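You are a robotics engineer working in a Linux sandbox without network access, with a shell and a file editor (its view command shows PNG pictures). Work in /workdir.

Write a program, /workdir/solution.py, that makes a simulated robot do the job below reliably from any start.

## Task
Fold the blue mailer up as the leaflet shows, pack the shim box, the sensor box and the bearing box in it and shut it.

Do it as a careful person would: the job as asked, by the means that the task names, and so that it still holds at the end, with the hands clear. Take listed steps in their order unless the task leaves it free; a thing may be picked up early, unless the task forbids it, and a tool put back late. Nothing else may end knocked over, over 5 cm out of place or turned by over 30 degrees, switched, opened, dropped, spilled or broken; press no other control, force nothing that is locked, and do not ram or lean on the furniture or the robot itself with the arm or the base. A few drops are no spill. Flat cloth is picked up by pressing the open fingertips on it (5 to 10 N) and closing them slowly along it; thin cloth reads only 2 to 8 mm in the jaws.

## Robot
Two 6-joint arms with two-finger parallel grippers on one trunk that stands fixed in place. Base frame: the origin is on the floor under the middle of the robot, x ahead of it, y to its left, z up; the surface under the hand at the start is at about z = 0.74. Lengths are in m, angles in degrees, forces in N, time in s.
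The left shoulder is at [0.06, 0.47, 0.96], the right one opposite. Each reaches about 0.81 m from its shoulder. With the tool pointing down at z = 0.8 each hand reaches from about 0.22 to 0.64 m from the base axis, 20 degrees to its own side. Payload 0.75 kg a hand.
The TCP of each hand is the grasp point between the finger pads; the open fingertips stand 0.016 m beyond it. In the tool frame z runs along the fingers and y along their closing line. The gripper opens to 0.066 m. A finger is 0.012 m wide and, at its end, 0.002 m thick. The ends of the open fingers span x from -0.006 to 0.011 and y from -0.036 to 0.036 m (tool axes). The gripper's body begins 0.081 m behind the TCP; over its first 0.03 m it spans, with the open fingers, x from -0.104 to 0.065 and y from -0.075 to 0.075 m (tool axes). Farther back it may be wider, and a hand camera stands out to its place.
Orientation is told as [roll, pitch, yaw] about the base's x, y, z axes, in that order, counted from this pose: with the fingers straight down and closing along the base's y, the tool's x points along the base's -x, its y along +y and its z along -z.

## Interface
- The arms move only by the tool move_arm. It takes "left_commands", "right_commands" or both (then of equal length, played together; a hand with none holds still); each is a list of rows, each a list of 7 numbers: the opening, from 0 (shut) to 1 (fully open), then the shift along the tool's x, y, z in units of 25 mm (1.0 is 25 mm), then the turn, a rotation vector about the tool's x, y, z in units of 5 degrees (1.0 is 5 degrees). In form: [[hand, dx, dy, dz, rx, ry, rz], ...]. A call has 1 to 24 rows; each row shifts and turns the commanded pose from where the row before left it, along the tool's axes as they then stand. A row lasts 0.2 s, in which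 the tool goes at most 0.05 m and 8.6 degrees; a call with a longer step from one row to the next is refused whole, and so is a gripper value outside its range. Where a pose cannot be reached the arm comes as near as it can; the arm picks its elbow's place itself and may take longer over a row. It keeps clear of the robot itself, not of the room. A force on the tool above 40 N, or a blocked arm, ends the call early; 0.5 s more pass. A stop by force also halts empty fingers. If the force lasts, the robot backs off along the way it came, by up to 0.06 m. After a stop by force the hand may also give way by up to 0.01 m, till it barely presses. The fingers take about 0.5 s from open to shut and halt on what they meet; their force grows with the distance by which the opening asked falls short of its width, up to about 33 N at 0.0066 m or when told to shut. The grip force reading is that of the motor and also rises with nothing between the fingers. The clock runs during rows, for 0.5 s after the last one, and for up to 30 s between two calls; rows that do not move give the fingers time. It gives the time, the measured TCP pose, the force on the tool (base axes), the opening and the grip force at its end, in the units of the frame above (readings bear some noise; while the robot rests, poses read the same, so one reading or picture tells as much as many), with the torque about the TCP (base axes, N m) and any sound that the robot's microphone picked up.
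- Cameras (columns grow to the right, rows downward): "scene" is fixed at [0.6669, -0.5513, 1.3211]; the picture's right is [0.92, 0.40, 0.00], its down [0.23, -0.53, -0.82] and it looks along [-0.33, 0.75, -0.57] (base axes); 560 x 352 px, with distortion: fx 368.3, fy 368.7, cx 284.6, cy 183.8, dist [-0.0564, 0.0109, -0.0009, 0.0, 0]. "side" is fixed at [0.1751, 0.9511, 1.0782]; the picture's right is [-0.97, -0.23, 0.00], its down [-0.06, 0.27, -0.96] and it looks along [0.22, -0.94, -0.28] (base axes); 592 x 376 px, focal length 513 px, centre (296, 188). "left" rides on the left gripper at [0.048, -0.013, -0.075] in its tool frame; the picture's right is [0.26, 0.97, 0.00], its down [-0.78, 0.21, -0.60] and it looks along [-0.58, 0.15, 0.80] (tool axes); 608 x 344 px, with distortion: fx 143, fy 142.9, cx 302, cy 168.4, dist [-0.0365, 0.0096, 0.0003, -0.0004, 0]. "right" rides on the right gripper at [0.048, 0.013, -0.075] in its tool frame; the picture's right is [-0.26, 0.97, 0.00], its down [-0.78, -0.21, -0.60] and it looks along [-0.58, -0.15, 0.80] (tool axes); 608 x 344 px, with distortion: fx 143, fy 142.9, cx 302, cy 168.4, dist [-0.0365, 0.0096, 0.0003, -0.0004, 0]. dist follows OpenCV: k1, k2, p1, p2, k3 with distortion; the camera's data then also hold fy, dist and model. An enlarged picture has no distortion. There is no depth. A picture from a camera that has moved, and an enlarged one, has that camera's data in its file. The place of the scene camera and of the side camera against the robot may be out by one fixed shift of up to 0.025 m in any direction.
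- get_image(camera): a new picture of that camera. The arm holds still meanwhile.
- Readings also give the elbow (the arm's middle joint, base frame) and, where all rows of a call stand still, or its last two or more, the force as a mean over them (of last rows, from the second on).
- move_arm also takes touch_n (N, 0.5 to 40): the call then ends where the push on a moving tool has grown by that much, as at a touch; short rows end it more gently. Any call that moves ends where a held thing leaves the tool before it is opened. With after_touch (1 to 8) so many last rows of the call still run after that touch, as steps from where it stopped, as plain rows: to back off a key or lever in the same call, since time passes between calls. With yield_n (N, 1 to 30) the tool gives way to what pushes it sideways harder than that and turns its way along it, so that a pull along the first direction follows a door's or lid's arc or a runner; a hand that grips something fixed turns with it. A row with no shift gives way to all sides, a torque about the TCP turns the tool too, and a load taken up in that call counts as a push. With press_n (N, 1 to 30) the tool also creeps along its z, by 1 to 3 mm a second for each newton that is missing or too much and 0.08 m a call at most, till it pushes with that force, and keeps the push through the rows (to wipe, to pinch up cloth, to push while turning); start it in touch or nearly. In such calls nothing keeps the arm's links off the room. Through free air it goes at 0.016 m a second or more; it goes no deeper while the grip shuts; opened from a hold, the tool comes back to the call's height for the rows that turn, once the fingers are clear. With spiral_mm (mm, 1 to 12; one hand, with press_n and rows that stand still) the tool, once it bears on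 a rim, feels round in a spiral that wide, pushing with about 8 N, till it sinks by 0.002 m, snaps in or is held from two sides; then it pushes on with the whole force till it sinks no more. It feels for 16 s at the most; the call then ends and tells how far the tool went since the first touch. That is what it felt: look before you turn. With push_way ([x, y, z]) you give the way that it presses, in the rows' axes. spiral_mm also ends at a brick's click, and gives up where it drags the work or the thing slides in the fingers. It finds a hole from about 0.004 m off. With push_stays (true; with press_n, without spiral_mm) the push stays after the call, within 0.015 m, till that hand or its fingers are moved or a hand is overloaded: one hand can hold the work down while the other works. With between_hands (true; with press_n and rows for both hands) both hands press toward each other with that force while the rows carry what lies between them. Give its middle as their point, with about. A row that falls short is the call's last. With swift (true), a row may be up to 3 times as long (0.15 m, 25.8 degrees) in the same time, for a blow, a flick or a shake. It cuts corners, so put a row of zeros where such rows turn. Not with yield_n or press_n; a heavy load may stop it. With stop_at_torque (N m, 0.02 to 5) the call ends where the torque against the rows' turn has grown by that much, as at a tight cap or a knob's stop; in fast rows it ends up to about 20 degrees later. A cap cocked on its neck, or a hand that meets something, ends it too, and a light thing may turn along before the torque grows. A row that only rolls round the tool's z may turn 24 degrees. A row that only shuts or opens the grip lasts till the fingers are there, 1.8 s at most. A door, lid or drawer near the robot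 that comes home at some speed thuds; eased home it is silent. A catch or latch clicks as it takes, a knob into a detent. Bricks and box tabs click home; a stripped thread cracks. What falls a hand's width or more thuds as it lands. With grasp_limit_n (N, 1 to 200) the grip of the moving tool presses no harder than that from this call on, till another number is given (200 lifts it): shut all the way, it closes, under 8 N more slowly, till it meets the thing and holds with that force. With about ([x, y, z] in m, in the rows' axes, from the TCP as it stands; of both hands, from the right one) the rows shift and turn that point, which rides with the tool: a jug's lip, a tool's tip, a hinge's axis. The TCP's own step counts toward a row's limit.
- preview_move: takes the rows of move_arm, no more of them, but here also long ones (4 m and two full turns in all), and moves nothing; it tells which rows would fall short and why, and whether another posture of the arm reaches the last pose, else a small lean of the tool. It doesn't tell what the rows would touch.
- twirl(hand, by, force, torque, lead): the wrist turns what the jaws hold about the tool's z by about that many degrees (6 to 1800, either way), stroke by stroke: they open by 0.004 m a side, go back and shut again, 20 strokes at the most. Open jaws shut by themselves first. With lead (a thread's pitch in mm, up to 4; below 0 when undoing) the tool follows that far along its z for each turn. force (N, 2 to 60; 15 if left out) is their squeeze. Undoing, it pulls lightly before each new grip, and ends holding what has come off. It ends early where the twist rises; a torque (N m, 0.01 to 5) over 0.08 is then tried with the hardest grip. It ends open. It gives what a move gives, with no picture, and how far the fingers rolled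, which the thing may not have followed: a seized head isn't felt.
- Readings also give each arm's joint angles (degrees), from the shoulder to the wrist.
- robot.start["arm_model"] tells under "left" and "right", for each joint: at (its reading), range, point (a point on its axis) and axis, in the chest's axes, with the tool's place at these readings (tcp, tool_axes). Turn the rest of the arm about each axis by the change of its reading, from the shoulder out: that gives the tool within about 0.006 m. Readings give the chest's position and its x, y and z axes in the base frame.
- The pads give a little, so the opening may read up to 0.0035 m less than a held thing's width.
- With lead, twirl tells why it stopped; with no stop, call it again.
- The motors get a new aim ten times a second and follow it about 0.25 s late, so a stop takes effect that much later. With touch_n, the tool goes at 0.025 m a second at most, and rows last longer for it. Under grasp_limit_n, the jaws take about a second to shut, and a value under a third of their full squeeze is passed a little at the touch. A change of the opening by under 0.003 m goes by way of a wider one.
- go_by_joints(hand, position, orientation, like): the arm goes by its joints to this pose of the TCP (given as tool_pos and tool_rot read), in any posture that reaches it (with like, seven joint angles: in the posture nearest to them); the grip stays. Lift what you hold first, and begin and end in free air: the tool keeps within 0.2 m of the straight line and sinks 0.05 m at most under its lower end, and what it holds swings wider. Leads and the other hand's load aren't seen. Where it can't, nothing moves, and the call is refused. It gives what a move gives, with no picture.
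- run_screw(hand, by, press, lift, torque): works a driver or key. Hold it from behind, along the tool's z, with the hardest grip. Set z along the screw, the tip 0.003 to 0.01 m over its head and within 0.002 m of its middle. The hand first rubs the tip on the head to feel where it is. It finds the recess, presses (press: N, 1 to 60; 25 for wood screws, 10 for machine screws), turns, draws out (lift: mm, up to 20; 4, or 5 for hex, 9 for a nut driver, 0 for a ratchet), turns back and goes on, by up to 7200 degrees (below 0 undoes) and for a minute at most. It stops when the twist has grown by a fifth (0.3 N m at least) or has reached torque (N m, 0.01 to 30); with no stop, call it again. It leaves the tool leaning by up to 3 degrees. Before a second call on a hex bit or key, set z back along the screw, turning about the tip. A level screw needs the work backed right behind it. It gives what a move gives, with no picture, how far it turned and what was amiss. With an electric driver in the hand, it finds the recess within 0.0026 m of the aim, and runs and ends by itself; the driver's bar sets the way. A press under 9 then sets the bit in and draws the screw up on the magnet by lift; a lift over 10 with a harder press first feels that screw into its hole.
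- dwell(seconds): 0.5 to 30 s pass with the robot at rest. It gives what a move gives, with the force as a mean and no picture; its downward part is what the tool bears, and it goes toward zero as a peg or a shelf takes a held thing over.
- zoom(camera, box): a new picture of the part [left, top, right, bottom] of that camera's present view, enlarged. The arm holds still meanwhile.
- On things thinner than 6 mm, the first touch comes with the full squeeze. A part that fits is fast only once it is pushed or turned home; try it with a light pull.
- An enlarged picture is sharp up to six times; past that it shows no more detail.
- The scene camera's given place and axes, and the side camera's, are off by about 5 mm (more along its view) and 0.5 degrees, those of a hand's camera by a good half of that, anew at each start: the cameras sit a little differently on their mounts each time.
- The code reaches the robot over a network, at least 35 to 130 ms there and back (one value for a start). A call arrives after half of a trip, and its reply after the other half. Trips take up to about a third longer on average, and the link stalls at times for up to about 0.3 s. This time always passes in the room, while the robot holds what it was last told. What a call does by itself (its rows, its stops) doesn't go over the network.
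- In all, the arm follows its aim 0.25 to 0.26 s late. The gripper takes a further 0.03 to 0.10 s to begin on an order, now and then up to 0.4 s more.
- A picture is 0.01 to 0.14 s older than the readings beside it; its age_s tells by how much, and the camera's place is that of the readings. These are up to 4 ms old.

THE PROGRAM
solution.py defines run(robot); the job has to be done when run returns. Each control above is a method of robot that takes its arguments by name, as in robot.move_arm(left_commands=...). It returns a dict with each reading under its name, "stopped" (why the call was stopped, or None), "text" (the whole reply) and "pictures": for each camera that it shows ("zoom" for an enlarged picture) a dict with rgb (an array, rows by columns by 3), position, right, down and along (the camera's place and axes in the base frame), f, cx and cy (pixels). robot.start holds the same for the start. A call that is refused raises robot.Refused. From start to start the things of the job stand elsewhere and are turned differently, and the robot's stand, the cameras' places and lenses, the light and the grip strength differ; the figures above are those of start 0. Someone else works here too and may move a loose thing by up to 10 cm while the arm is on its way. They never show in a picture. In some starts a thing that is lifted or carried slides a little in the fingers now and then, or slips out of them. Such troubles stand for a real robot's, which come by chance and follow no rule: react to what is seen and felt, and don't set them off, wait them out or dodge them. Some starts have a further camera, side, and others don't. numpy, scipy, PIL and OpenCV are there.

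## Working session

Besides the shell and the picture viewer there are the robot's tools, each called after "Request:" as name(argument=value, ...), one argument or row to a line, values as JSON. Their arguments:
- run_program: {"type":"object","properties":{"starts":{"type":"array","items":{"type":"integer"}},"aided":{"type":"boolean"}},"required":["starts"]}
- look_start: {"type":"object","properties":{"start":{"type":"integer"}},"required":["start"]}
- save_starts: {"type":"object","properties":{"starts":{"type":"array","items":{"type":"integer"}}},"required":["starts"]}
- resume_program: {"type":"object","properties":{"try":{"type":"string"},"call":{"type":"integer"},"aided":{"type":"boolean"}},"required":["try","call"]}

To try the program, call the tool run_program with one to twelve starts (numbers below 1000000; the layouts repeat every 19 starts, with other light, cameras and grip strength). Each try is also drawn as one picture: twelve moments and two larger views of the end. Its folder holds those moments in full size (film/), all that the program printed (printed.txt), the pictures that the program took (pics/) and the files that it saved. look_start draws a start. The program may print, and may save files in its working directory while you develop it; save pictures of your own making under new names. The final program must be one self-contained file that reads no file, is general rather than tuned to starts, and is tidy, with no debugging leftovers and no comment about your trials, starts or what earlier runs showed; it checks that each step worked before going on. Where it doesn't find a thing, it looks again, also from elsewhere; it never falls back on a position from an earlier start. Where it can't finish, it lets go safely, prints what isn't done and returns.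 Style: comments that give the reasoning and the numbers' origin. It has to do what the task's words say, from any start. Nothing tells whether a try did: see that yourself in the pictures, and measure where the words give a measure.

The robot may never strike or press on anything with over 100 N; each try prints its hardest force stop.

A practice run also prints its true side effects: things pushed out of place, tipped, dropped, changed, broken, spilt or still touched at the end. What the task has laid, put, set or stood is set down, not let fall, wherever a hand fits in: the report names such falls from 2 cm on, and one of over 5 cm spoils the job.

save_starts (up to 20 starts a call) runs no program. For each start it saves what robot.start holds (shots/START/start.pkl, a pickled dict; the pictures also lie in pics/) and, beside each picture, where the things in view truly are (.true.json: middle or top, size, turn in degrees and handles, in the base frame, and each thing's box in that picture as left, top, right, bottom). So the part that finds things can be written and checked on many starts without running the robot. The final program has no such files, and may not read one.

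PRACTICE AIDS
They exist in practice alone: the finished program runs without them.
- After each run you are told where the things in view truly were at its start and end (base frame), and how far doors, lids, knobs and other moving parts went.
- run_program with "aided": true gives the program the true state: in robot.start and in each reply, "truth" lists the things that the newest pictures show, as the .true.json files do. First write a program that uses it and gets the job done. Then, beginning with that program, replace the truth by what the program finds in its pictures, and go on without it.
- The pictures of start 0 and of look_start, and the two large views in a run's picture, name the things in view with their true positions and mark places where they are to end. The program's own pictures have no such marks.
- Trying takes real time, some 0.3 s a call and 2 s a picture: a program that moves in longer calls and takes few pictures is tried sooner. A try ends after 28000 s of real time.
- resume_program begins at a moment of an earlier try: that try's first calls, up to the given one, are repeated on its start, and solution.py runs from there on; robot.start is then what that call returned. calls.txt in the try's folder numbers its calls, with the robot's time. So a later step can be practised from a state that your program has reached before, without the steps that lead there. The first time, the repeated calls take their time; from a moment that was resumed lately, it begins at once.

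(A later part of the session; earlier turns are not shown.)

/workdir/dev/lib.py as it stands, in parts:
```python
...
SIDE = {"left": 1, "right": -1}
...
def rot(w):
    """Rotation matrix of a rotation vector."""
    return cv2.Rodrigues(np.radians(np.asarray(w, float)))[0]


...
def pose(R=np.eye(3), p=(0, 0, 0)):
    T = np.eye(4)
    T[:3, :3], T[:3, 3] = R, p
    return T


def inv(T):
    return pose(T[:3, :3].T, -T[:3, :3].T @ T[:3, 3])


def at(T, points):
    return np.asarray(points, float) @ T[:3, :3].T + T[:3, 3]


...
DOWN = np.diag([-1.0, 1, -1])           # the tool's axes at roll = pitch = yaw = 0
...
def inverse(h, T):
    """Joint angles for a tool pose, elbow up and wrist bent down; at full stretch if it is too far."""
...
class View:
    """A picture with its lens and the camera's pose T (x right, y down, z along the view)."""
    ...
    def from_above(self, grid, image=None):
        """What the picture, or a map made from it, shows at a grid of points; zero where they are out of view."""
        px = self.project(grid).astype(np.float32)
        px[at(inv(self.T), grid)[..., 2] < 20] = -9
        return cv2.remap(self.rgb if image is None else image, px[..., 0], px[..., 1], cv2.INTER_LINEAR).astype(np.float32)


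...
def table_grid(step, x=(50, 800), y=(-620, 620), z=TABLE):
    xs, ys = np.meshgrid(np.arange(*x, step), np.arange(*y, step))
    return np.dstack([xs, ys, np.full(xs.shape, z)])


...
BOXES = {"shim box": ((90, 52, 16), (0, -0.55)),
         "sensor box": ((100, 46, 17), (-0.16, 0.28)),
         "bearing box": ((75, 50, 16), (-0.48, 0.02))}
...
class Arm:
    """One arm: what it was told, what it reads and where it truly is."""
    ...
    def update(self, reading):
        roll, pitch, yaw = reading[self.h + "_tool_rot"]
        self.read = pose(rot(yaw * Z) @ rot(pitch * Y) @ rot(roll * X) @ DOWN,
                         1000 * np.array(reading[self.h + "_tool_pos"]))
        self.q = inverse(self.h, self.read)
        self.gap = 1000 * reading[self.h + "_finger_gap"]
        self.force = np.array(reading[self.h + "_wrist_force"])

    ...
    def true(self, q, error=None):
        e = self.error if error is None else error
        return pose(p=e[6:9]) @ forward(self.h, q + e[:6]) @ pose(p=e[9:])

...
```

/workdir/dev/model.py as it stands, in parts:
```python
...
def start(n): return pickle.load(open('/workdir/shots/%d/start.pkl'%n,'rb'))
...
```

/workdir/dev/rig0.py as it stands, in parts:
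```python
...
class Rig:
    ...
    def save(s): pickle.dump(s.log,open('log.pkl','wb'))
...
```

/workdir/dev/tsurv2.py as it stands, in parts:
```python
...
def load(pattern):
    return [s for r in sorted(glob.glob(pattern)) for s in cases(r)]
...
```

```bash
cd /workdir && cat src/h_sides.py src/j_lid.py src/e_fold.py
```

```text
# ---------------------------------------------------------------- the double side walls

def on_flap(mailer, h, wall, curl, r):
    """A point on the inner wall's outer face, r from its crease, and that face's inward normal, with
    the outer wall at the angle wall and the two creases at the wall's top bent by curl in all."""
    top = np.interp(curl, (0, 40, 90, 110, 150, 163, 172, 180), (0, 14, 58, 72, 88, 88, 74, 72))
    frame = mailer.frame(h + " inner wall", {h + " outer wall": wall, h + " wall top": top, h + " inner wall": curl - top})
    return at(frame, (0, SIDE[h] * (173.1 + r), 0)), frame[:3, 2]


def straddle(rig, mailer, h):
    """Hold the floor down with the inner finger, the outer one beyond the side wall: so the gripper's
    rail is out of the way of the inner wall that the other hand rolls over."""
    arm, s = rig[h], SIDE[h]
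    R, arm.part = mailer.T[:3, :3] @ rot(4 * s * X) @ tilted(0, 12, 180), tip(s, FULL_GAP)
    rig.travel({h: (placed(R, at(mailer.T, (-12, 62 * s, 120)), arm.part), FULL_GAP)})
    T = placed(R, at(mailer.T, (0, 65 * s, CARD + 1.5)), arm.part)
    rig.move({h: [pose(p=40 * Z) @ T]})
    rig.hold({h: T}, 22)


def unstraddle(rig, mailer, h):
    rig.let_up(h, by=10)
    rig.move({h: [pose(p=mailer.T[:3, :3] @ (-15, 5 * SIDE[h], 100)) @ rig[h].aim]})
    rig[h].part = tip()


def catch_flap(rig, mailer, h):
    """Raise the flat side flap by its end. The outer fingertip lands on the table just beyond the cut
    edge, closes on it and rises with it by friction, in slow steps: a quick start strips it off.
    The flap is kept up till it has taken a set."""
    arm, s, gap = rig[h], SIDE[h], FULL_GAP - 18
    out = s * mailer.T[:3, 1]

    def to(z):
        return placed(mailer.tool(h, -90, 10, 0), at(mailer.T, (0, s * 248.5, z)), tip(s, FULL_GAP))
    rig.travel({h: (to(20), FULL_GAP)})
    rig.move({h: [to(8)]}, 60)
    rig.settle(h, within=1.5)
    rig.move({h: [to(-1.5)]}, 15, free=False)
    arm.from_here()
    T, arm.part, arm.drag = arm.T, tip(s, gap), np.zeros(6)
    low = pose(p=-9 * sind(10) * Z) @ T
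    rig.move({h: [(T, FULL_GAP, -6 * Z), (low, gap, -6 * Z - 4 * out), low, low, low]}, free=False, squeeze=200)
    for a in (0, 2, 4, 7, 10, 14, 19, 25, 32):
        rig.move({h: [(pose(p=79 * (sind(a) * Z - (1 - cosd(a)) * out)) @ low, gap, -4 * out)]}, 20, free=False, least=0.6)
        # With no edge to push on, the 4 N carry the finger some 10 mm past its aim.
        if out @ (at(arm.T, arm.part) - at(arm.aim, arm.part)) < -5:
            break
    else:
        rig.wait(3.5)
    trace(rig, "held %d" % a)
    arm.from_here()
    arm.part, arm.push = tip(), NO_PUSH
    rig.move({h: [(pose(p=15 * out + 3 * Z) @ arm.aim, FULL_GAP), pose(p=35 * out + 15 * Z) @ arm.aim]}, 60, free=False, least=0.4)
    rig.move({h: [pose(p=45 * Z - 25 * out) @ arm.aim]})


def curl_flap(rig, mailer, h):
    """One finger scoops under the flap's raised end and keeps the flap curled up till its three
    creases have taken a set."""
    arm, s = rig[h], SIDE[h]
    out, arm.part = s * mailer.T[:3, 1], tip(s, FULL_GAP)

    def to(y, tilt, z):
        return placed(mailer.tool(h, -90, tilt, 0), at(mailer.T, (0, s * y, z)), arm.part)

    def scoop(wall, curl, r, tilt=60, gap=FULL_GAP, newtons=0):
        point, normal = on_flap(mailer, h, wall, curl, r)
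        swing, arm.part = max(0, wall - 20) / 4, tip(s, gap)
        return placed(mailer.tool(h, swing - 90, tilt, swing), point, arm.part), gap, newtons * normal
    rig.move({h: [(to(262, 35, 35), FULL_GAP), to(258, 60, 13), to(255, 60, 6.5)]}, 80)
    rig.settle(h)
    rig.move({h: [to(224, 60, 7)]}, 30, free=False)
    rig.move({h: [scoop(*step) for step in (
        (8, 18, 54), (18, 24, 54, 60, 66, 0.5), (34, 30, 52, 60, 66, 1), (52, 32, 50, 60, 60, 1.5),
        (70, 34, 48, 60, 45, 2), (86, 40, 46, 58, 25, 2.5), (90, 46, 46, 55, 5, 3))]}, 45, 25, free=False)
    rig.wait(5)
    trace(rig, "held")
    rig.move({h: [scoop(76, 38, 46, 55, 0, 1.5), scoop(56, 32, 48, 55, 0), scoop(36, 24, 52, 55, 0)]}, 60, free=False)
    rig.move({h: [pose(p=50 * out) @ arm.aim, pose(p=70 * out + 60 * Z) @ arm.aim]}, 100)
    arm.part = tip()


def roll_flap(rig, mailer, h):
    """The inner finger rolls the curled flap over and down into the box, while the outer one backs
    the outer wall; then the jaws close on the double wall, and the tabs click into the floor."""
    arm, s = rig[h], SIDE[h]
    curled = mailer.angles[h + " wall top"] + mailer.angles[h + " inner wall"]

    def axes(tilt):
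        """The hand leans away from the lid, to keep its camera off the wing."""
        return mailer.T[:3, :3] @ rot(-s * tilt * X) @ tilted(0, 10, -170 * s)

    def step(wall, curl, r, tilt, newtons):
        point, normal = on_flap(mailer, h, wall, max(curl, min(curled, 80)), r)
        _, y, z = at(inv(mailer.T), point)
        gap = min((94.7 + z * cosd(wall) - s * y) / cosd(tilt) / cosd(10), FULL_GAP) if curl > 100 else 40
        arm.part = tip(s, gap)
        return placed(axes(tilt), point, arm.part), gap, newtons * normal

    def behind(wall, tilt, newtons):
        frame = mailer.frame(h + " outer wall", {h + " outer wall": wall})
        return placed(axes(tilt), at(frame, (0, s * 155, 0)), tip(-s, FULL_GAP)), FULL_GAP, newtons * frame[:3, 2]
    if curled > 80:
        # It has been rolled before and has sprung back: the outer finger sets the outer wall up again.
        first = [behind(*row) for row in ((38, 40, 0), (55, 38, 0.5), (72, 32, 1.5), (87, 24, 2.5))] + [step(87, 112, 28, 20, 3)]
    else:
        # Pushed close to the top and stroked toward its end, the flap bends at the outer of the two top creases.
        first = [step(*row) for row in ((30, 22, 34, 18, 0), (56, 28, 24, 20, 0.5), (76, 34, 17, 22, 1.5), (88, 44, 14, 22, 2.5),
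                                        (88, 66, 15, 22, 3.5), (88, 90, 18, 22, 4), (87, 110, 24, 20, 3))]
    start, gap, _ = first[0]
    rig.travel({h: (pose(p=70 * Z + 15 * s * mailer.T[:3, 1]) @ start, gap)})
    rig.move({h: [start]}, 80)
    rig.move({h: first[1:]}, 30, free=False, least=0.6, squeeze=200)
    trace(rig, "roll gap %.0f" % arm.gap)
    if arm.off > 12:
        raise GiveUp("the %s flap does not roll over" % h)
    # The outer wall is left 2 to 4 degrees short of upright: leaning in, it would wedge the ears under the flap.
    for rows in (((86, 130, 40, 14, 1.5), (86, 150, 56, 5, 1), (87, 164, 60, 1, 0)), ((89, 173, 61, 0, 0), (90, 180, 61, 0, 0))):
        rig.move({h: [step(*row) for row in rows]}, 30, free=False, least=0.6, squeeze=200)
        trace(rig, "roll gap %.0f" % arm.gap)
    arm.from_here()
    T, rig.heard = arm.aim, ""
    # Sliding down, the pinch draws the tabs into their slots; a push on the top then sets them home.
    rig.move({h: [(T, 0)] * 3}, free=False, squeeze=18)
    rig.move({h: [(pose(p=-drop * Z) @ T, 0, -14 * Z) for drop in (2, 4, 6, 6)]}, 20, free=False, least=0.4)
    trace(rig, "down gap %.0f" % arm.gap)
    arm.from_here()
    arm.part = tip()
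    rig.move({h: [(arm.aim, 0, -5 * Z), (arm.aim, 24), (arm.aim, 24, NO_PUSH)]}, free=False, least=0.6)
    mailer.angles.update({h + " outer wall": 90, h + " wall top": 82, h + " inner wall": 98})
    top = placed(arm.aim[:3, :3], at(mailer.T, (0, 89.5 * s, 77)))
    rig.move({h: [pose(p=15 * Z) @ top]}, 60, squeeze=200)
    if "click" not in rig.heard:
        rig.move({h: [(arm.aim, 0)]}, least=0.6)
        rig.settle(h)
        rig.hold({h: top}, 16)
        trace(rig, "pressed")
        rig.let_up(h, by=15)
    rig.move({h: [pose(p=25 * Z) @ arm.aim]})
    rig.travel({h: (beside(mailer, h), FULL_GAP)})
    return "click" in rig.heard


def fold_side(rig, mailer, h):
    creases = side_creases(h)
    straddle(rig, mailer, OTHER[h])
    if mailer.angles[h + " outer wall"] < 20:
        for _ in range(8):
            glance(rig, mailer, [h], loose=creases[2:])
            trace(rig, "end %.0f" % at(inv(mailer.T) @ mailer.frame(creases[2]), (0, 245 * SIDE[h], 0))[2])
            if at(inv(mailer.T) @ mailer.frame(creases[2]), (0, 245 * SIDE[h], 0))[2] > 10:
                break
            catch_flap(rig, mailer, h)
        else:
            raise GiveUp("the %s flap would not lift" % h)
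        curl_flap(rig, mailer, h)
        mailer.angles.update(zip(creases, (50, 6, 20)))
        glance(rig, mailer, [h], unsure=creases)
    if mailer.angles[h + " outer wall"] > 20 and roll_flap(rig, mailer, h):
        mailer.latched.add(h)
        mailer.angles.update(zip(creases + [h + " front ear", h + " back ear"], (90, 79, 101, 90, 90)))
    elif mailer.angles[h + " outer wall"] > 20:
        mailer.angles.update(zip(creases, (52, 40, 63)))        # where it springs back to
    unstraddle(rig, mailer, OTHER[h])


# ---------------------------------------------------------------- the lid

def fold_wing(rig, mailer, h):
    """The lid would give way before the wing does, so the other hand holds it upright by the tuck flap,
    40 mm deep in its jaws."""
    other, upright = OTHER[h], {"back wall": 88, "lid": 0, "tuck flap": 0}
    out = SIDE[other] * mailer.T[:3, 1]

    def grip():
        frame = mailer.frame("tuck flap")
        return placed(from_side(other, frame, -25), at(frame, (239.3 + 22, 38 * SIDE[other], CARD / 2)))
    rig.travel({other: (grip() @ pose(p=-90 * Z), 56)})
    rig.move({other: [grip()]}, 90)
    mailer.angles.update(upright)
    rig.move({other: [(grip(), 0)] + [grip()] * 2}, 30, 15, free=False, squeeze=200)
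    trace(rig, "holding %.1f" % rig[other].gap)
    if rig[other].gap < 1:
        raise GiveUp("the tuck flap is not in the jaws")
    overfold(rig, mailer, h, h + " lid wing", from_side(h, mailer.frame("lid"), -20), 190, 52, {"lid": 6})
    trace(rig, "folded")
    rig.move({other: [(grip(), 40), grip(), grip() @ pose(p=-90 * Z)]}, 90, free=False, least=0.4)


def shut_lid(rig, mailer, h):
    """One hand pinches the tuck flap by its side edge, folds it and swings the lid down in one roll, till
    the flap's end is inside the front wall. That would tip the mailer, so the other hand holds a side wall
    down; then it takes the lid over before it can spring back, and presses it shut. The flap is not
    overbent: its spring against the wall is what keeps the lid down."""
    other, out = OTHER[h], SIDE[h] * mailer.T[:3, 1]

    def pinch(back, lid, fold):
        frame = mailer.frame("tuck flap", {"back wall": back, "lid": lid, "tuck flap": fold})
        return placed(from_side(h, frame, 10), at(frame, (239.3 + 23, 70.5 * SIDE[h], CARD / 2)))

    def press(lid):
        frame = mailer.frame("lid", {"back wall": 90, "lid": lid})
        return placed(mailer.tool(other, -70, 25, -70), at(frame, (222, 15 * SIDE[other], 0)))
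    back, lid, fold = (mailer.angles[name] for name in ("back wall", "lid", "tuck flap"))
    start, end = pinch(back, lid, fold), pinch(90, 66, 98)
    rest = placed(mailer.tool(other, -90, 50, -180), at(mailer.T, (20, 90 * SIDE[other], 77.5)))
    rig.travel({h: (pose(p=60 * out) @ start, 50), other: (pose(p=30 * Z - 30 * out) @ rest, 0)})
    rig.hold({other: rest}, 12)
    rig.move({h: [start]}, 80)
    rig.settle(h)
    rig.move({h: [(start, 0)] * 3}, free=False, squeeze=200)
    trace(rig, "pinched %.1f" % rig[h].gap)
    if rig[h].gap < 1:
        raise GiveUp("the tuck flap is not in the jaws")
    rig.move({h: [pinch(*np.maximum(row, (min(back, 86), min(lid, 35), fold))) for row in (
        (86, -2, 20), (86, 3, 40), (86, 8, 60), (86, 14, 80), (86, 24, 98), (86, 36, 108))]}, 40, 25, free=False)
    for more in (0, 3, 6):
        rig.move({h: [pinch(86 - more, 44 + more, 111 + more)]}, 40, 25, free=False)
        rig.wait(5)
        trace(rig, "ready")
        rig.move({h: [pinch(86 - more, 57 + more, 111 + more), pinch(87, 64, 108), pinch(90, 66, 103)]}, 40, 25, free=False)
        trace(rig, "entered")
        # If the flap's end has landed on the front wall, the hand is held up by 20 mm or more.
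        if rig[h].off < 10:
            break
    else:
        raise GiveUp("the tuck flap will not go in")
    mailer.angles.update({"back wall": 90, "lid": 66, "tuck flap": 98})
    rig.let_up(other, by=15)
    rig.travel({other: (pose(p=40 * Z - 130 * out) @ press(60), 0)})
    rig.move({other: [pose(p=25 * Z) @ press(60), press(60)]}, 100)
    rig.move({other: [press(66.5)]}, 30, free=False)
    trace(rig, "taken over")
    rig.move({h: [end, (end, 10), end, end, pose(p=30 * out) @ end, pose(p=90 * out + 30 * Z) @ end]}, 60, free=False)
    trace(rig, "let go")
    rig.move({other: [(press(a), 0, -5 * Z) for a in (76, 84, 91)]}, 25, free=False)
    rig.wait(10)
    trace(rig, "pressed")
    rig.let_up(other, by=60)
    mailer.angles.update({"lid": 90, "tuck flap": 85})


# ---------------------------------------------------------------- ways of working the card

# Where the mailer is worked on: flat, it just fits between the trunk and the things at the back of the
# table; with its back wall up, it lies where the hands reach all round it.
FIRST, WORK = on_table(345, 0, 0), on_table(408, 3, 0)


def from_side(h, frame, slant):
    """Tool axes that come from this hand's side and close across a panel, slanting toward its x."""
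    z, y = frame[:3, :3] @ vec(sind(slant), -SIDE[h] * cosd(slant), 0), SIDE[h] * frame[:3, 2]
    return np.array([np.cross(y, z), y, z]).T


def shift_blank(rig, mailer, goal):
    """Slide the mailer to goal under a fingertip of each hand: the pads grip the card far better
    than the table does, so the hands' readings also tell where it has got to. On the flat blank each
    hand takes the spot nearest to x = 340, well within reach and off the trunk; later it takes the side flap."""
    if mailer.angles["back wall"] < 30:
        poses = {h: placed(tilted(-80 * s, 18, -20 * s), min(
            (at(mailer.T, (x, s * y, CARD + 0.7)) for x, y in ((0, 150), (45, 150), (90, 115), (185, 110))),
            key=lambda p: abs(p[0] - 340))) for h, s in SIDE.items()}
    else:
        poses = {h: placed(mailer.tool(h, -90, 15, -120), at(mailer.T, (-20, s * 180, CARD + 0.7))) for h, s in SIDE.items()}
    rig.travel({h: (pose(p=50 * Z) @ poses[h], 0) for h in SIDE})
    rig.hold(poses, 5)
    before = np.array([at(inv(mailer.T) @ rig[h].T, tip()) for h in SIDE])
    # The table's drag (friction about 0.5) is given to the joints too, or the fingers would dig in.
    way = np.array([at(blend(mailer.T, goal, t), before) for t in np.linspace(0, 1, 6)])
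    rig.move({h: [(placed(poses[h][:3, :3], b), 0, 3 * (b - a) / (np.linalg.norm(b - a) + 1) - 5 * Z)
                  for a, b in zip(way[:-1, k], way[1:, k])] for k, h in enumerate(SIDE)}, 40)
    after = np.array([at(rig[h].T, tip()) for h in SIDE])
    yaw = np.degrees(np.diff([np.arctan2(*(p[0] - p[1])[1::-1]) for p in (before, after)]))[0]
    mailer.T = on_table(*(after.mean(0) - rot(yaw * Z) @ before.mean(0))[:2], yaw)
    rig.let_up(*SIDE, by=50)


def carry(rig, mailer, goal):
    """Slide the mailer to goal by its upright front wall, which one hand takes by the top 14 mm."""
    frame, shift = mailer.frame("front wall"), goal @ inv(mailer.T)
    grips = [(h, placed(from_side(h, frame, slant) @ rot(roll * Z), at(frame, (-115.5, 24 * s, CARD / 2))))
             for h, s in SIDE.items() for slant in (90, 75, 60) for roll in (0, 180)]
    room, h, T = max(((min(ease(mailer, h, T, 26), slack(h, shift @ T)), h, T) for h, T in grips), key=lambda way: way[0])
    if room > 6:
        rig.travel({h: (pose(p=55 * Z) @ T, 26)})
        rig.move({h: [T]}, 80)
        rig.move({h: [(T, 0)] * 3}, free=False, squeeze=200)
        rig.move({h: [shift @ T]}, 40, 15, free=False)
        mailer.T = goal
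        rig.move({h: [(shift @ T, 26), shift @ T, pose(p=55 * Z) @ shift @ T]}, 80, free=False, least=0.4)


def bring(rig, mailer):
    """Slide the mailer to the work place unless it lies there. The folding pushes it away from the robot,
    and beyond these bounds the wrists run out of reach."""
    for _ in range(2):
        flat = mailer.angles["back wall"] < 30
        goal = FIRST if flat else WORK
        x, y, _, _, _, yaw = apart(goal, mailer.T)
        if np.linalg.norm((x, y, 2 * yaw)) < 14 or not flat and -16 < x < 25 and abs(y) < 25 and abs(yaw) < 8:
            return
        (carry if mailer.angles["front wall"] > 70 else shift_blank)(rig, mailer, goal)
        trace(rig, "brought")
        survey(rig, mailer)


def lift_ear(rig, mailer, end):
    """Raise a flat left ear by its cut edge and keep it at 30 degrees till its crease has taken a set; tells
    whether it stayed up. One fingertip stands on the wall behind the crease. The other lands on the table
    3 mm outside the edge, closes on it with a light force, and rises with it by friction."""
    arm, edge = rig["left"], mailer.T @ pose(rot(90 * Z), (92 * end, 142.5, 0))
    axis, shut = edge[:3, 1], FULL_GAP - 20
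    R = max((edge[:3, :3] @ rot(np.degrees(2.8 / FULL_GAP) * Y) @ rot(yaw * Z) @ DOWN for yaw in (90, -90)),
            key=lambda R: -abs(inverse("left", placed(R, edge[:3, 3]))[5]))
    finger = np.sign(R[:, 1] @ edge[:3, 0])

    def to(z):
        return placed(R, at(edge, (3, 0, z)), tip(finger, FULL_GAP))
    rig.move({"left": [(to(35), FULL_GAP)]}, 200, 50)
    rig.move({"left": [to(8)]}, 60)
    rig.settle("left", within=1.5)
    rig.move({"left": [to(-2)]}, 15, free=False)
    arm.from_here()
    arm.part, arm.drag, arm.push = tip(-finger, FULL_GAP), np.zeros(6), -10 * Z
    pivot, T = at(arm.T, arm.part), pose(p=-1.5 * edge[:3, 0]) @ arm.T
    rig.move({"left": [(turn_about(pivot, 0.5 * axis) @ T, shut)] * 5}, free=False, squeeze=5.5)
    # The ear is 52.5 mm long and the fingertips are 63 mm apart, so the hand turns less than the ear.
    rig.move({"left": [turn_about(pivot, -a * 52.5 / 63 * axis) @ T for a in np.linspace(0, 30, 11)[1:]]},
             20, 10, free=False)
    if arm.gap > shut + 2:
        rig.wait(5)
    held = arm.gap > shut + 2
    arm.from_here()
    arm.part, arm.push = tip(), NO_PUSH
    rig.move({"left": [(arm.aim, FULL_GAP), pose(p=15 * Z + 6 * edge[:3, 0]) @ arm.aim]}, 60, free=False, least=0.4)
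    return held
```

```bash
cd /workdir && cat src/a_geom.py | sed -n '1,155p'; python3 - <<'E'
import pickle,sys
sys.path.insert(0,'dev')
L=pickle.load(open('runs/078_start30/log.pkl','rb'))
for e in L:
    if e['n'] in (530,532,565): print(e['n'],e['r']['text'][:900]); 
E
grep "box #" runs/078_start25/out.txt
```

```text
import re

import cv2
import numpy as np
from scipy.ndimage import map_coordinates
from scipy.optimize import least_squares

# All lengths are in mm and all angles in degrees; the robot's metres are converted on the way in.
SIDE = {"left": 1, "right": -1}
OTHER = {"left": "right", "right": "left"}
TABLE = 740.0
X, Y, Z = np.eye(3)


class GiveUp(Exception):
    """A step did not work and cannot be put right."""


# ---------------------------------------------------------------- geometry

def vec(*values):
    return np.array(values, float)


def unit(v):
    return np.asarray(v, float) / np.linalg.norm(v)


def sind(a):
    return np.sin(np.radians(a))


def cosd(a):
    return np.cos(np.radians(a))


def wrap(a):
    return (a + 180) % 360 - 180


def rot(w):
    """Rotation matrix of a rotation vector."""
    return cv2.Rodrigues(np.radians(np.asarray(w, float)))[0]


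def rotvec(R):
    return np.degrees(cv2.Rodrigues(np.ascontiguousarray(R[:3, :3]))[0].ravel())


def pose(R=np.eye(3), p=(0, 0, 0)):
    T = np.eye(4)
    T[:3, :3], T[:3, 3] = R, p
    return T


def inv(T):
    return pose(T[:3, :3].T, -T[:3, :3].T @ T[:3, 3])


def at(T, points):
    return np.asarray(points, float) @ T[:3, :3].T + T[:3, 3]


def nudge(x):
    """Small pose from a shift and a rotation vector."""
    return pose(rot(x[3:6]), x[:3])


def apart(A, B):
    """Shift and rotation vector that lead from pose A to pose B, in A's axes."""
    D = inv(A) @ B
    return np.r_[D[:3, 3], rotvec(D)]


def turn_about(point, w):
    R = rot(w)
    return pose(R, point - R @ point)


def blend(A, B, t):
    return pose(A[:3, :3] @ rot(t * apart(A, B)[3:]), A[:3, 3] + t * (B[:3, 3] - A[:3, 3]))


def on_table(x, y, yaw):
    return pose(rot(yaw * Z), (x, y, TABLE))


def heading(T):
    return np.degrees(np.arctan2(T[1, 0], T[0, 0]))


# ---------------------------------------------------------------- arm kinematics

DOWN = np.diag([-1.0, 1, -1])           # the tool's axes at roll = pitch = yaw = 0
# From robot.start["arm_model"] with all joints turned back to zero: the arm then stands
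# straight up, with a 59.5 mm crank at the elbow.
CRANK, UPPER, FORE, HAND = 59.5, 300.0, 300.0, 199.7
LIMITS = np.array([[-175, 175], [-104, 70], [2, 178], [-175, 175], [-105, 126], [-175, 175]])


def shoulder(h):
    return vec(60, 470 * SIDE[h], 960)


def links(h, q):
    """Elbow, wrist and tool pose at the six joint angles q."""
    s = -SIDE[h]
    R = rot(s * q[0] * Z) @ rot(q[1] * Y)
    elbow = shoulder(h) + R @ (CRANK, 0, UPPER)
    R = R @ rot(q[2] * Y)
    wrist = elbow + FORE * R[:, 2]
    R = R @ rot(s * q[3] * Z) @ rot(q[4] * Y) @ rot(s * q[5] * Z)
    return elbow, wrist, pose(R, wrist + HAND * R[:, 2])


def forward(h, q):
    return links(h, q)[2]


def inverse(h, T):
    """Joint angles for a tool pose, elbow up and wrist bent down; at full stretch if it is too far."""
    s, R = -SIDE[h], T[:3, :3]
    w = T[:3, 3] - HAND * R[:, 2] - shoulder(h)
    upper, crank = np.hypot(CRANK, UPPER), np.arctan2(CRANK, UPPER)
    bend = np.arccos(np.clip((w @ w - upper ** 2 - FORE ** 2) / (2 * upper * FORE), -1, 1))
    rise = np.arctan2(FORE * np.sin(bend), upper + FORE * np.cos(bend))
    q1, q2, q3 = np.degrees([np.arctan2(w[1], w[0]),
                             np.arctan2(np.hypot(w[0], w[1]), w[2]) - rise - crank, bend + crank])
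    M = (rot(q1 * Z) @ rot((q2 + q3) * Y)).T @ R
    q4, q5, q6 = np.degrees([np.arctan2(M[1, 2], M[0, 2]), np.arccos(np.clip(M[2, 2], -1, 1)),
                             np.arctan2(M[2, 1], -M[2, 0])])
    return vec(s * q1, q2, q3, s * q4, q5, s * q6)


def slack(h, T):
    """Degrees to the nearest joint limit, to a straight elbow or to a straight wrist."""
    q = inverse(h, T)
    return min((q - LIMITS[:, 0]).min(), (LIMITS[:, 1] - q).min(), q[2] - 15, q[4] - 8)


def tilted(toward, tilt, yaw):
    """Tool axes: pointing down with this yaw, then swung by tilt so that the fingers point
    toward that compass direction."""
    return rot(tilt * vec(sind(toward), -cosd(toward), 0)) @ rot(yaw * Z) @ DOWN


def tip(finger=0, gap=0.0):
    """Middle of a fingertip's edge in the tool frame: finger is +1 or -1 along y, 0 for shut jaws."""
    return vec(3.3, finger * gap / 2, 16)


def placed(R, point, part=tip()):
    """The tool pose with axes R that brings this part of the tool to the point."""
    return pose(R, np.asarray(point, float) - R @ part)

530 clock: 979.2
left_tool_pos: [0.3693, 0.2075, 0.9072]
left_tool_rot: [24.1, -9.8, -132.5]
left_wrist_force: [-0.1, 0.2, 3.0]
left_wrist_torque: [0.1, 0.13, -0.08]
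left_finger_gap: 0.0661
left_grip_force: 0.0
left_joint angles: [34.4, 3.7, 0.0, 120.4, 21.7, 34.8, -111.7]
left_elbow: [0.125, 0.4251, 1.2549]
right_tool_pos: [0.2667, -0.3794, 0.8611]
right_tool_rot: [-0.2, 14.3, -5.9]
right_wrist_force: [7.2, 1.8, -3.0]
right_wrist_torque: [0.08, -0.15, -0.06]
right_finger_gap: 0.0657
right_grip_force: 0.0
right_joint angles: [18.6, -1.4, 0.0, 134.9, 6.6, 59.8, 20.4]
right_elbow: [0.11, -0.4529, 1.2612]
right joints allow a turn about the tool's z of: [150.0, -190.0]
chest position: [0.0001, -0.0002, 0.96]
chest axes: [[1.0, 0.0, 0.0], [0.0, 1.0, 0.0], [0.0, 0.0, 1.0]]
532 clock: 981.6
left_tool_pos: [0.3691, 0.2075, 0.9069]
left_tool_rot: [24.0, -9.8, -132.5]
left_wrist_force: [-0.3, -0.4, 2.1]
left_wrist_torque: [0.06, 0.12, -0.1]
left_finger_gap: 0.0661
left_grip_force: 0.0
left_joint angles: [34.4, 3.8, 0.0, 120.4, 21.7, 34.8, -111.7]
left_elbow: [0.125, 0.4251, 1.2549]
right_tool_pos: [0.1972, -0.4285, 0.8745]
right_tool_rot: [6.5, 11.3, -3.3]
right_wrist_force: [5.4, 1.1, -2.0]
right_wrist_torque: [-0.04, -0.17, -0.01]
right_finger_gap: 0.0657
right_grip_force: 0.1
right_joint angles: [5.5, -21.6, 0.0, 151.4, 9.3, 60.8, 4.0]
right_elbow: [0.0049, -0.475, 1.2609]
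right joints allow a turn about the tool's z of: [20.0, -50.0]
chest position: [0.0001, -0.0002, 0.96]
chest axes: [[1.0, 0.0, 0.0], [0.0, 1.0, 0.0], [0.0, 0.0, 1.0]]
565 clock: 1021.2
left_tool_pos: [0.3371, 0.3748, 1.0219]
left_tool_rot: [11.2, 0.6, -92.1]
left_wrist_force: [2.3, -1.3, -2.8]
left_wrist_torque: [-0.12, -0.11, -0.05]
left_finger_gap: 0.0661
left_grip_force: 0.1
left_joint angles: [21.9, -18.7, 0.0, 117.4, -4.6, 71.0, -69.2]
left_elbow: [0.0232, 0.485, 1.2631]
right_tool_pos: [0.2059, -0.4462, 0.8781]
right_tool_rot: [10.6, -6.0, 85.7]
right_wrist_force: [5.0, 0.6, 1.0]
right_wrist_torque: [-0.04, 0.26, 0.06]
right_finger_gap: 0.0657
right_grip_force: 0.0
right_joint angles: [0.2, -21.2, 0.0, 150.0, 7.6, 61.6, -90.4]
right_elbow: [0.007, -0.4701, 1.2611]
right hand out of reach, approached as far as the arm can: row 12 (row 12: the arm would meet the robot's body; short by 0.007 m and 0.0 degrees)
right joints allow a turn about the tool's z of: [0.0, -80.0]
chest position: [0.0001, -0.0002, 0.96]
chest axes: [[1.0, 0.0, 0.0], [0.0, 1.0, 0
  box #33 bear 0.74 (349,-332,44) err (-0 1 -0)
  box #46 sens 0.99 (463,356,170) err (0 2 -0)
  box #118 sens 1.00 (469,441,0) err (1 2 0)
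  box #179 sens 1.00 (470,441,0) err (0 2 0)
  box #231 sens 1.00 (470,440,0) err (0 2 -1)
  box #295 sens 0.99 (468,442,1) err (0 2 0)
  box #360 sens 1.00 (469,441,-1) err (1 2 -1)
  box #399 sens 1.00 (471,441,0) err (0 2 0)
  box #450 sens 1.00 (468,441,0) err (1 2 0)
  box #494 sens 1.00 (468,441,0) err (1 2 0)
  box #577 sens 0.99 (470,441,0) err (0 2 0)
  box #658 shim 0.75 (305,395,43) err (1 1 0)
  box #676 sens 1.00 (467,440,0) err (0 1 0)
  box #693 bear 0.82 (320,-381,0) err (-0 0 0)
```

```bash
cd /workdir && ls shots | tr '\n' ' '; python3 - <<'E'
from PIL import Image
import glob
fs=[glob.glob('shots/%d/pics/*scene.png'%k) for k in range(19)]
W=Image.new('RGB',(4*400,5*250))
for i,f in enumerate(fs):
    if f: W.paste(Image.open(f[0]).resize((400,250)),((i%4)*400,(i//4)*250))
W.save('v/a.png')
E
```

```text
0 1 10 11 12 13 14 15 16 17 18 2 3 4 5 6 7 8 9 
```

View /workdir/v/a.png

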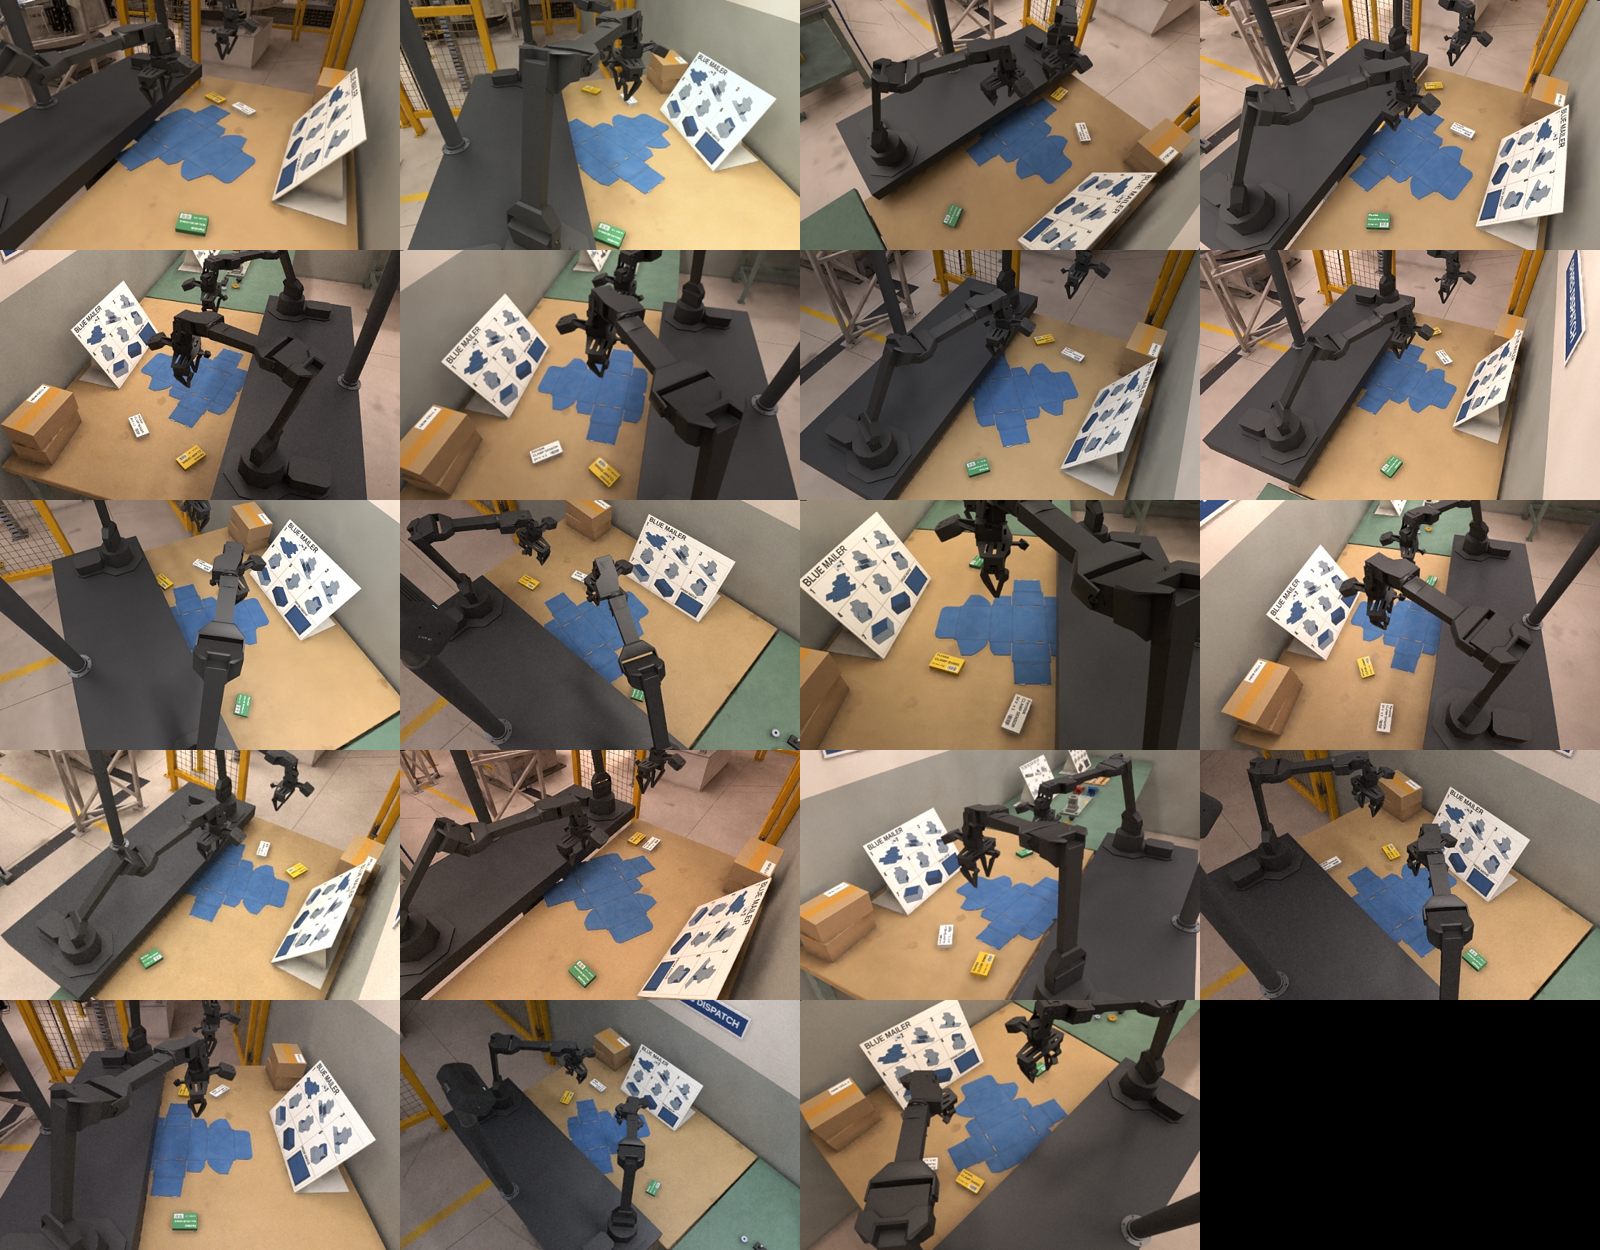

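```bash
cd /workdir/dev && cat > edge.py <<'E'
from lib import *
import pickle,glob
from PIL import Image
ims=[]
for k in range(19):
    s=pickle.load(open('../shots/%d/start.pkl'%k,'rb'))
    g=table_grid(5,(100,800),(-750,750))
    best=np.zeros(g.shape,np.float32)
    for c in ('scene','left','right'):
        v=View(s['pictures'][c]); t=v.from_above(g); m=(best.max(2)<75)&(t.max(2)>=best.max(2)); best[m]=t[m]
    im=np.uint8(best)[::-1].copy()
    for y in (-520,-440,-380,380,440,520): im[int((750-y)/5),::3]=(255,0,0)
    ims.append(im)
W=np.zeros((600,1400,3),np.uint8)
for i,im in enumerate(ims): W[(i//10)*300:(i//10+1)*300,(i%10)*140:(i%10+1)*140]=im
Image.fromarray(W).save('../v/a.png')
E
python3 edge.py
```

```text
(no output)
```

View /workdir/v/a.png

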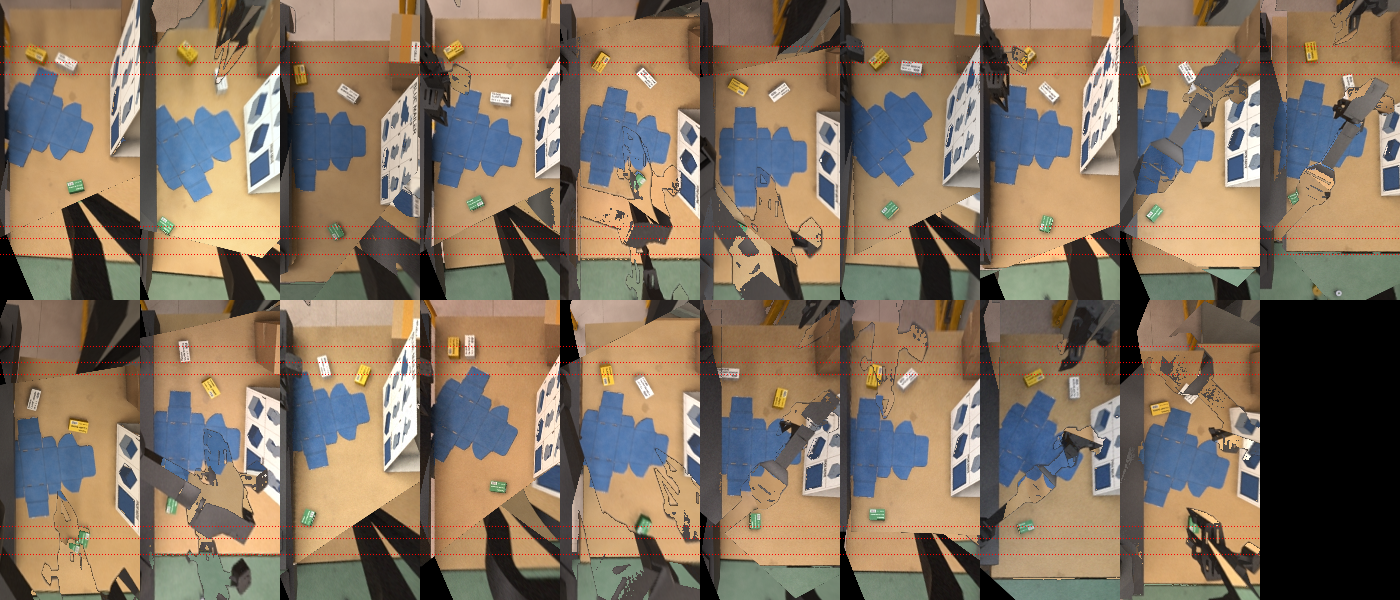

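```bash
cd /workdir/dev && cat > slide.py <<'E'
from lib import *
import pickle,glob,sys
np.set_printoptions(precision=0,suppress=True,linewidth=200)
for f in sorted(sum((glob.glob('../runs/%s_start*/log.pkl'%r) for r in sys.argv[1:]),[])):
    L=pickle.load(open(f,'rb')); cur={}; out=[]
    for e in L:
        r=e['r']
        if e['name']!='move_arm' or 'arms' not in e: continue
        for h in SIDE:
            gap=1000*r[h+'_finger_gap']; hold=43<gap<54 and r[h+'_grip_force']>8
            if hold:
                ro,pi,ya=r[h+'_tool_rot']; T=pose(rot(ya*Z)@rot(pi*Y)@rot(ro*X)@DOWN,1000*np.array(r[h+'_tool_pos']))
                a=Arm.__new__(Arm); a.__dict__.update(e['arms'][h]); T=a.true(inverse(h,T))
                for t in r.get('truth',[]):
                    if t['name'] in BOXES:
                        p=at(inv(T)@e['fix'],1000*np.array(t['centre']))
                        if np.linalg.norm(p)<45: cur.setdefault(h,[]).append((e['n'],t['name'][:4],p,t['tilt']))
            elif h in cur:
                c=cur.pop(h); P=np.array([x[2] for x in c]); d=P-P[0]; k=np.abs(d).max(1).argmax()
                if np.abs(d).max()>3 or max(x[3] for x in c)>8: out.append('%s#%d d%s tilt%s'%(c[0][1],c[k][0],d[k],[x[3] for x in c]))
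                else: out.append('.')
    print(f[8:-8],' '.join(out))
E
python3 slide.py 076 077 078
```

```text
076_start19 . .
076_start20 . . . . sens#475 d[-8. -8. 27.] tilt[0, 1, 6, 6, 0, 1, 0, 1, 0, 0, 0, 1, 0, 0] bear#498 d[-5.  2. 25.] tilt[0, 0, 9, 1, 1, 0, 1, 0, 1, 0, 1, 0, 1, 0, 1]
076_start22 . . . . . sens#485 d[ -4. -19.  28.] tilt[0, 0, 6, 6, 0, 0, 0, 0, 0, 0, 0, 0, 0, 1] bear#509 d[-5.  0. 27.] tilt[0, 1, 1, 1, 0, 1, 0, 0, 0, 0, 0, 0]
076_start23 . . shim#495 d[-1. -2. -0.] tilt[0, 1, 13, 0, 1, 1, 1, 0, 0, 0] sens#522 d[ -5. -15.  29.] tilt[0, 0, 5, 5, 0, 1, 0, 1, 0, 1, 0, 1] bear#541 d[ -3. -13.  25.] tilt[0, 0, 0, 0, 0, 1, 0, 1, 0, 1, 0, 1, 0, 0]
076_start24 . . .
076_start25 . . . . . . . . .
076_start26 . . .
076_start27 . . . . . . . .
076_start28 . .
076_start29 . . .
076_start30 . .
076_start31 . .
077_start19 . .
077_start21 . . .
077_start23 . . . . shim#532 d[-2. -1. -1.] tilt[0, 1, 15, 1, 1, 0, 0] sens#553 d[-11. -14.  25.] tilt[0, 1, 6, 6, 0, 0, 0, 1, 0, 0, 0, 0, 0, 0] bear#574 d[-7.  0. 27.] tilt[0, 0, 1, 1, 0, 1, 0, 1, 0, 0]
077_start24 . . . . . . . sens#528 d[-11. -14.  25.] tilt[0, 0, 6, 6, 0, 0, 0, 0, 0, 0] bear#547 d[-10.   1.  26.] tilt[0, 0, 8, 1, 0, 0, 1, 0, 0, 0, 0]
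077_start25 . . . . . . . . . . .
077_start26 . . . . sens#579 d[-13. -11.  25.] tilt[0, 0, 6, 6, 0, 0, 0, 0, 0, 1] bear#601 d[-4.  3. 26.] tilt[0, 0, 1, 0, 1, 0, 0, 0, 0, 0, 0]
077_start27 . . . . . . sens#553 d[ -6. -13.  28.] tilt[0, 0, 6, 6, 0, 0, 0, 0] bear#573 d[-9.  3. 28.] tilt[0, 0, 1, 1, 0, 1, 0, 0, 0, 0, 0, 0, 0, 0]
077_start28 . .
077_start29 . . shim#107 d[-3. -4. -3.] tilt[0, 1, 6, 12, 13, 2]
077_start30 . .
078_start19 . . . sens#510 d[ -8. -10.  26.] tilt[0, 1, 6, 6, 0, 0, 0, 0, 0, 0, 0, 0, 0, 0] bear#534 d[-4.  4. 32.] tilt[0, 0, 0, 0, 0, 0, 0, 1, 0, 0, 0, 0, 0, 0]
078_start21 . . . sens#541 d[ -9. -12.  26.] tilt[1, 6, 6, 0, 0, 0, 0] bear#562 d[-8.  4. 29.] tilt[0, 0, 0, 0, 0, 1, 0, 0, 0, 0, 0, 0, 0, 0]
078_start25 . . . . . . . . . . . . sens#684 d[ -8. -13.  24.] tilt[0, 0, 5, 5, 0, 0, 0, 0] bear#704 d[-6.  0. 29.] tilt[0, 0, 0, 0, 0, 1, 0, 1, 0, 0, 0, 0, 0, 0]
078_start26 . . . . sens#540 d[-10. -10.  23.] tilt[0, 0, 6, 6, 0, 0, 0, 0, 0, 0, 0, 0, 0, 0] bear#563 d[-7.  2. 27.] tilt[0, 1, 1, 0, 0, 1, 0, 1, 0, 0, 0, 1]
078_start28 . . . sens#487 d[ -6. -15.  28.] tilt[0, 0, 6, 7, 0, 1, 0, 1] bear#506 d[-6.  3. 26.] tilt[0, 0, 0, 0, 0, 0, 0, 1, 0, 0, 0, 0]
078_start29 . . shim#63 d[-5. -1. -2.] tilt[0, 1, 2, 1, 0, 0] shim#500 d[2. 2. 9.] tilt[0, 0, 2, 2, 1, 1, 1] sens#521 d[ -8. -16.  27.] tilt[0, 1, 6, 6, 0, 1, 0, 1, 0, 0] bear#539 d[-12.   4.  28.] tilt[0, 0, 1, 1, 0, 1, 0, 1, 0, 0, 0, 1, 0, 0]
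078_start30 shim#40 d[-3. -1.  5.] tilt[0, 1, 2, 2, 2, 2, 2, 0] . . sens#504 d[ -9. -13.  29.] tilt[0, 1, 7, 7, 0, 1, 0, 1, 0, 0, 0, 0]
078_start31 . . . . sens#515 d[-10. -18.  28.] tilt[0, 1, 6, 6, 0, 0, 0, 0, 0, 0, 0, 1] bear#535 d[-10.   1.  26.] tilt[0, 0, 0, 0, 0, 1, 0, 0, 0, 0]
078_start32 . . sens#533 d[-11. -12.  25.] tilt[0, 0, 6, 6, 0, 0, 0, 1, 0, 0, 0, 0] bear#556 d[-7.  2. 28.] tilt[0, 1, 0, 0, 0, 1, 0, 0, 0, 0, 0, 0, 0, 0]
078_start33 . . . . sens#552 d[-9. -8. 26.] tilt[0, 0, 6, 6, 0, 1, 0, 1, 0, 1, 0, 0] bear#573 d[-3.  1. 27.] tilt[0, 1, 0, 0, 0, 1, 0, 0, 0, 0, 0, 1]
```

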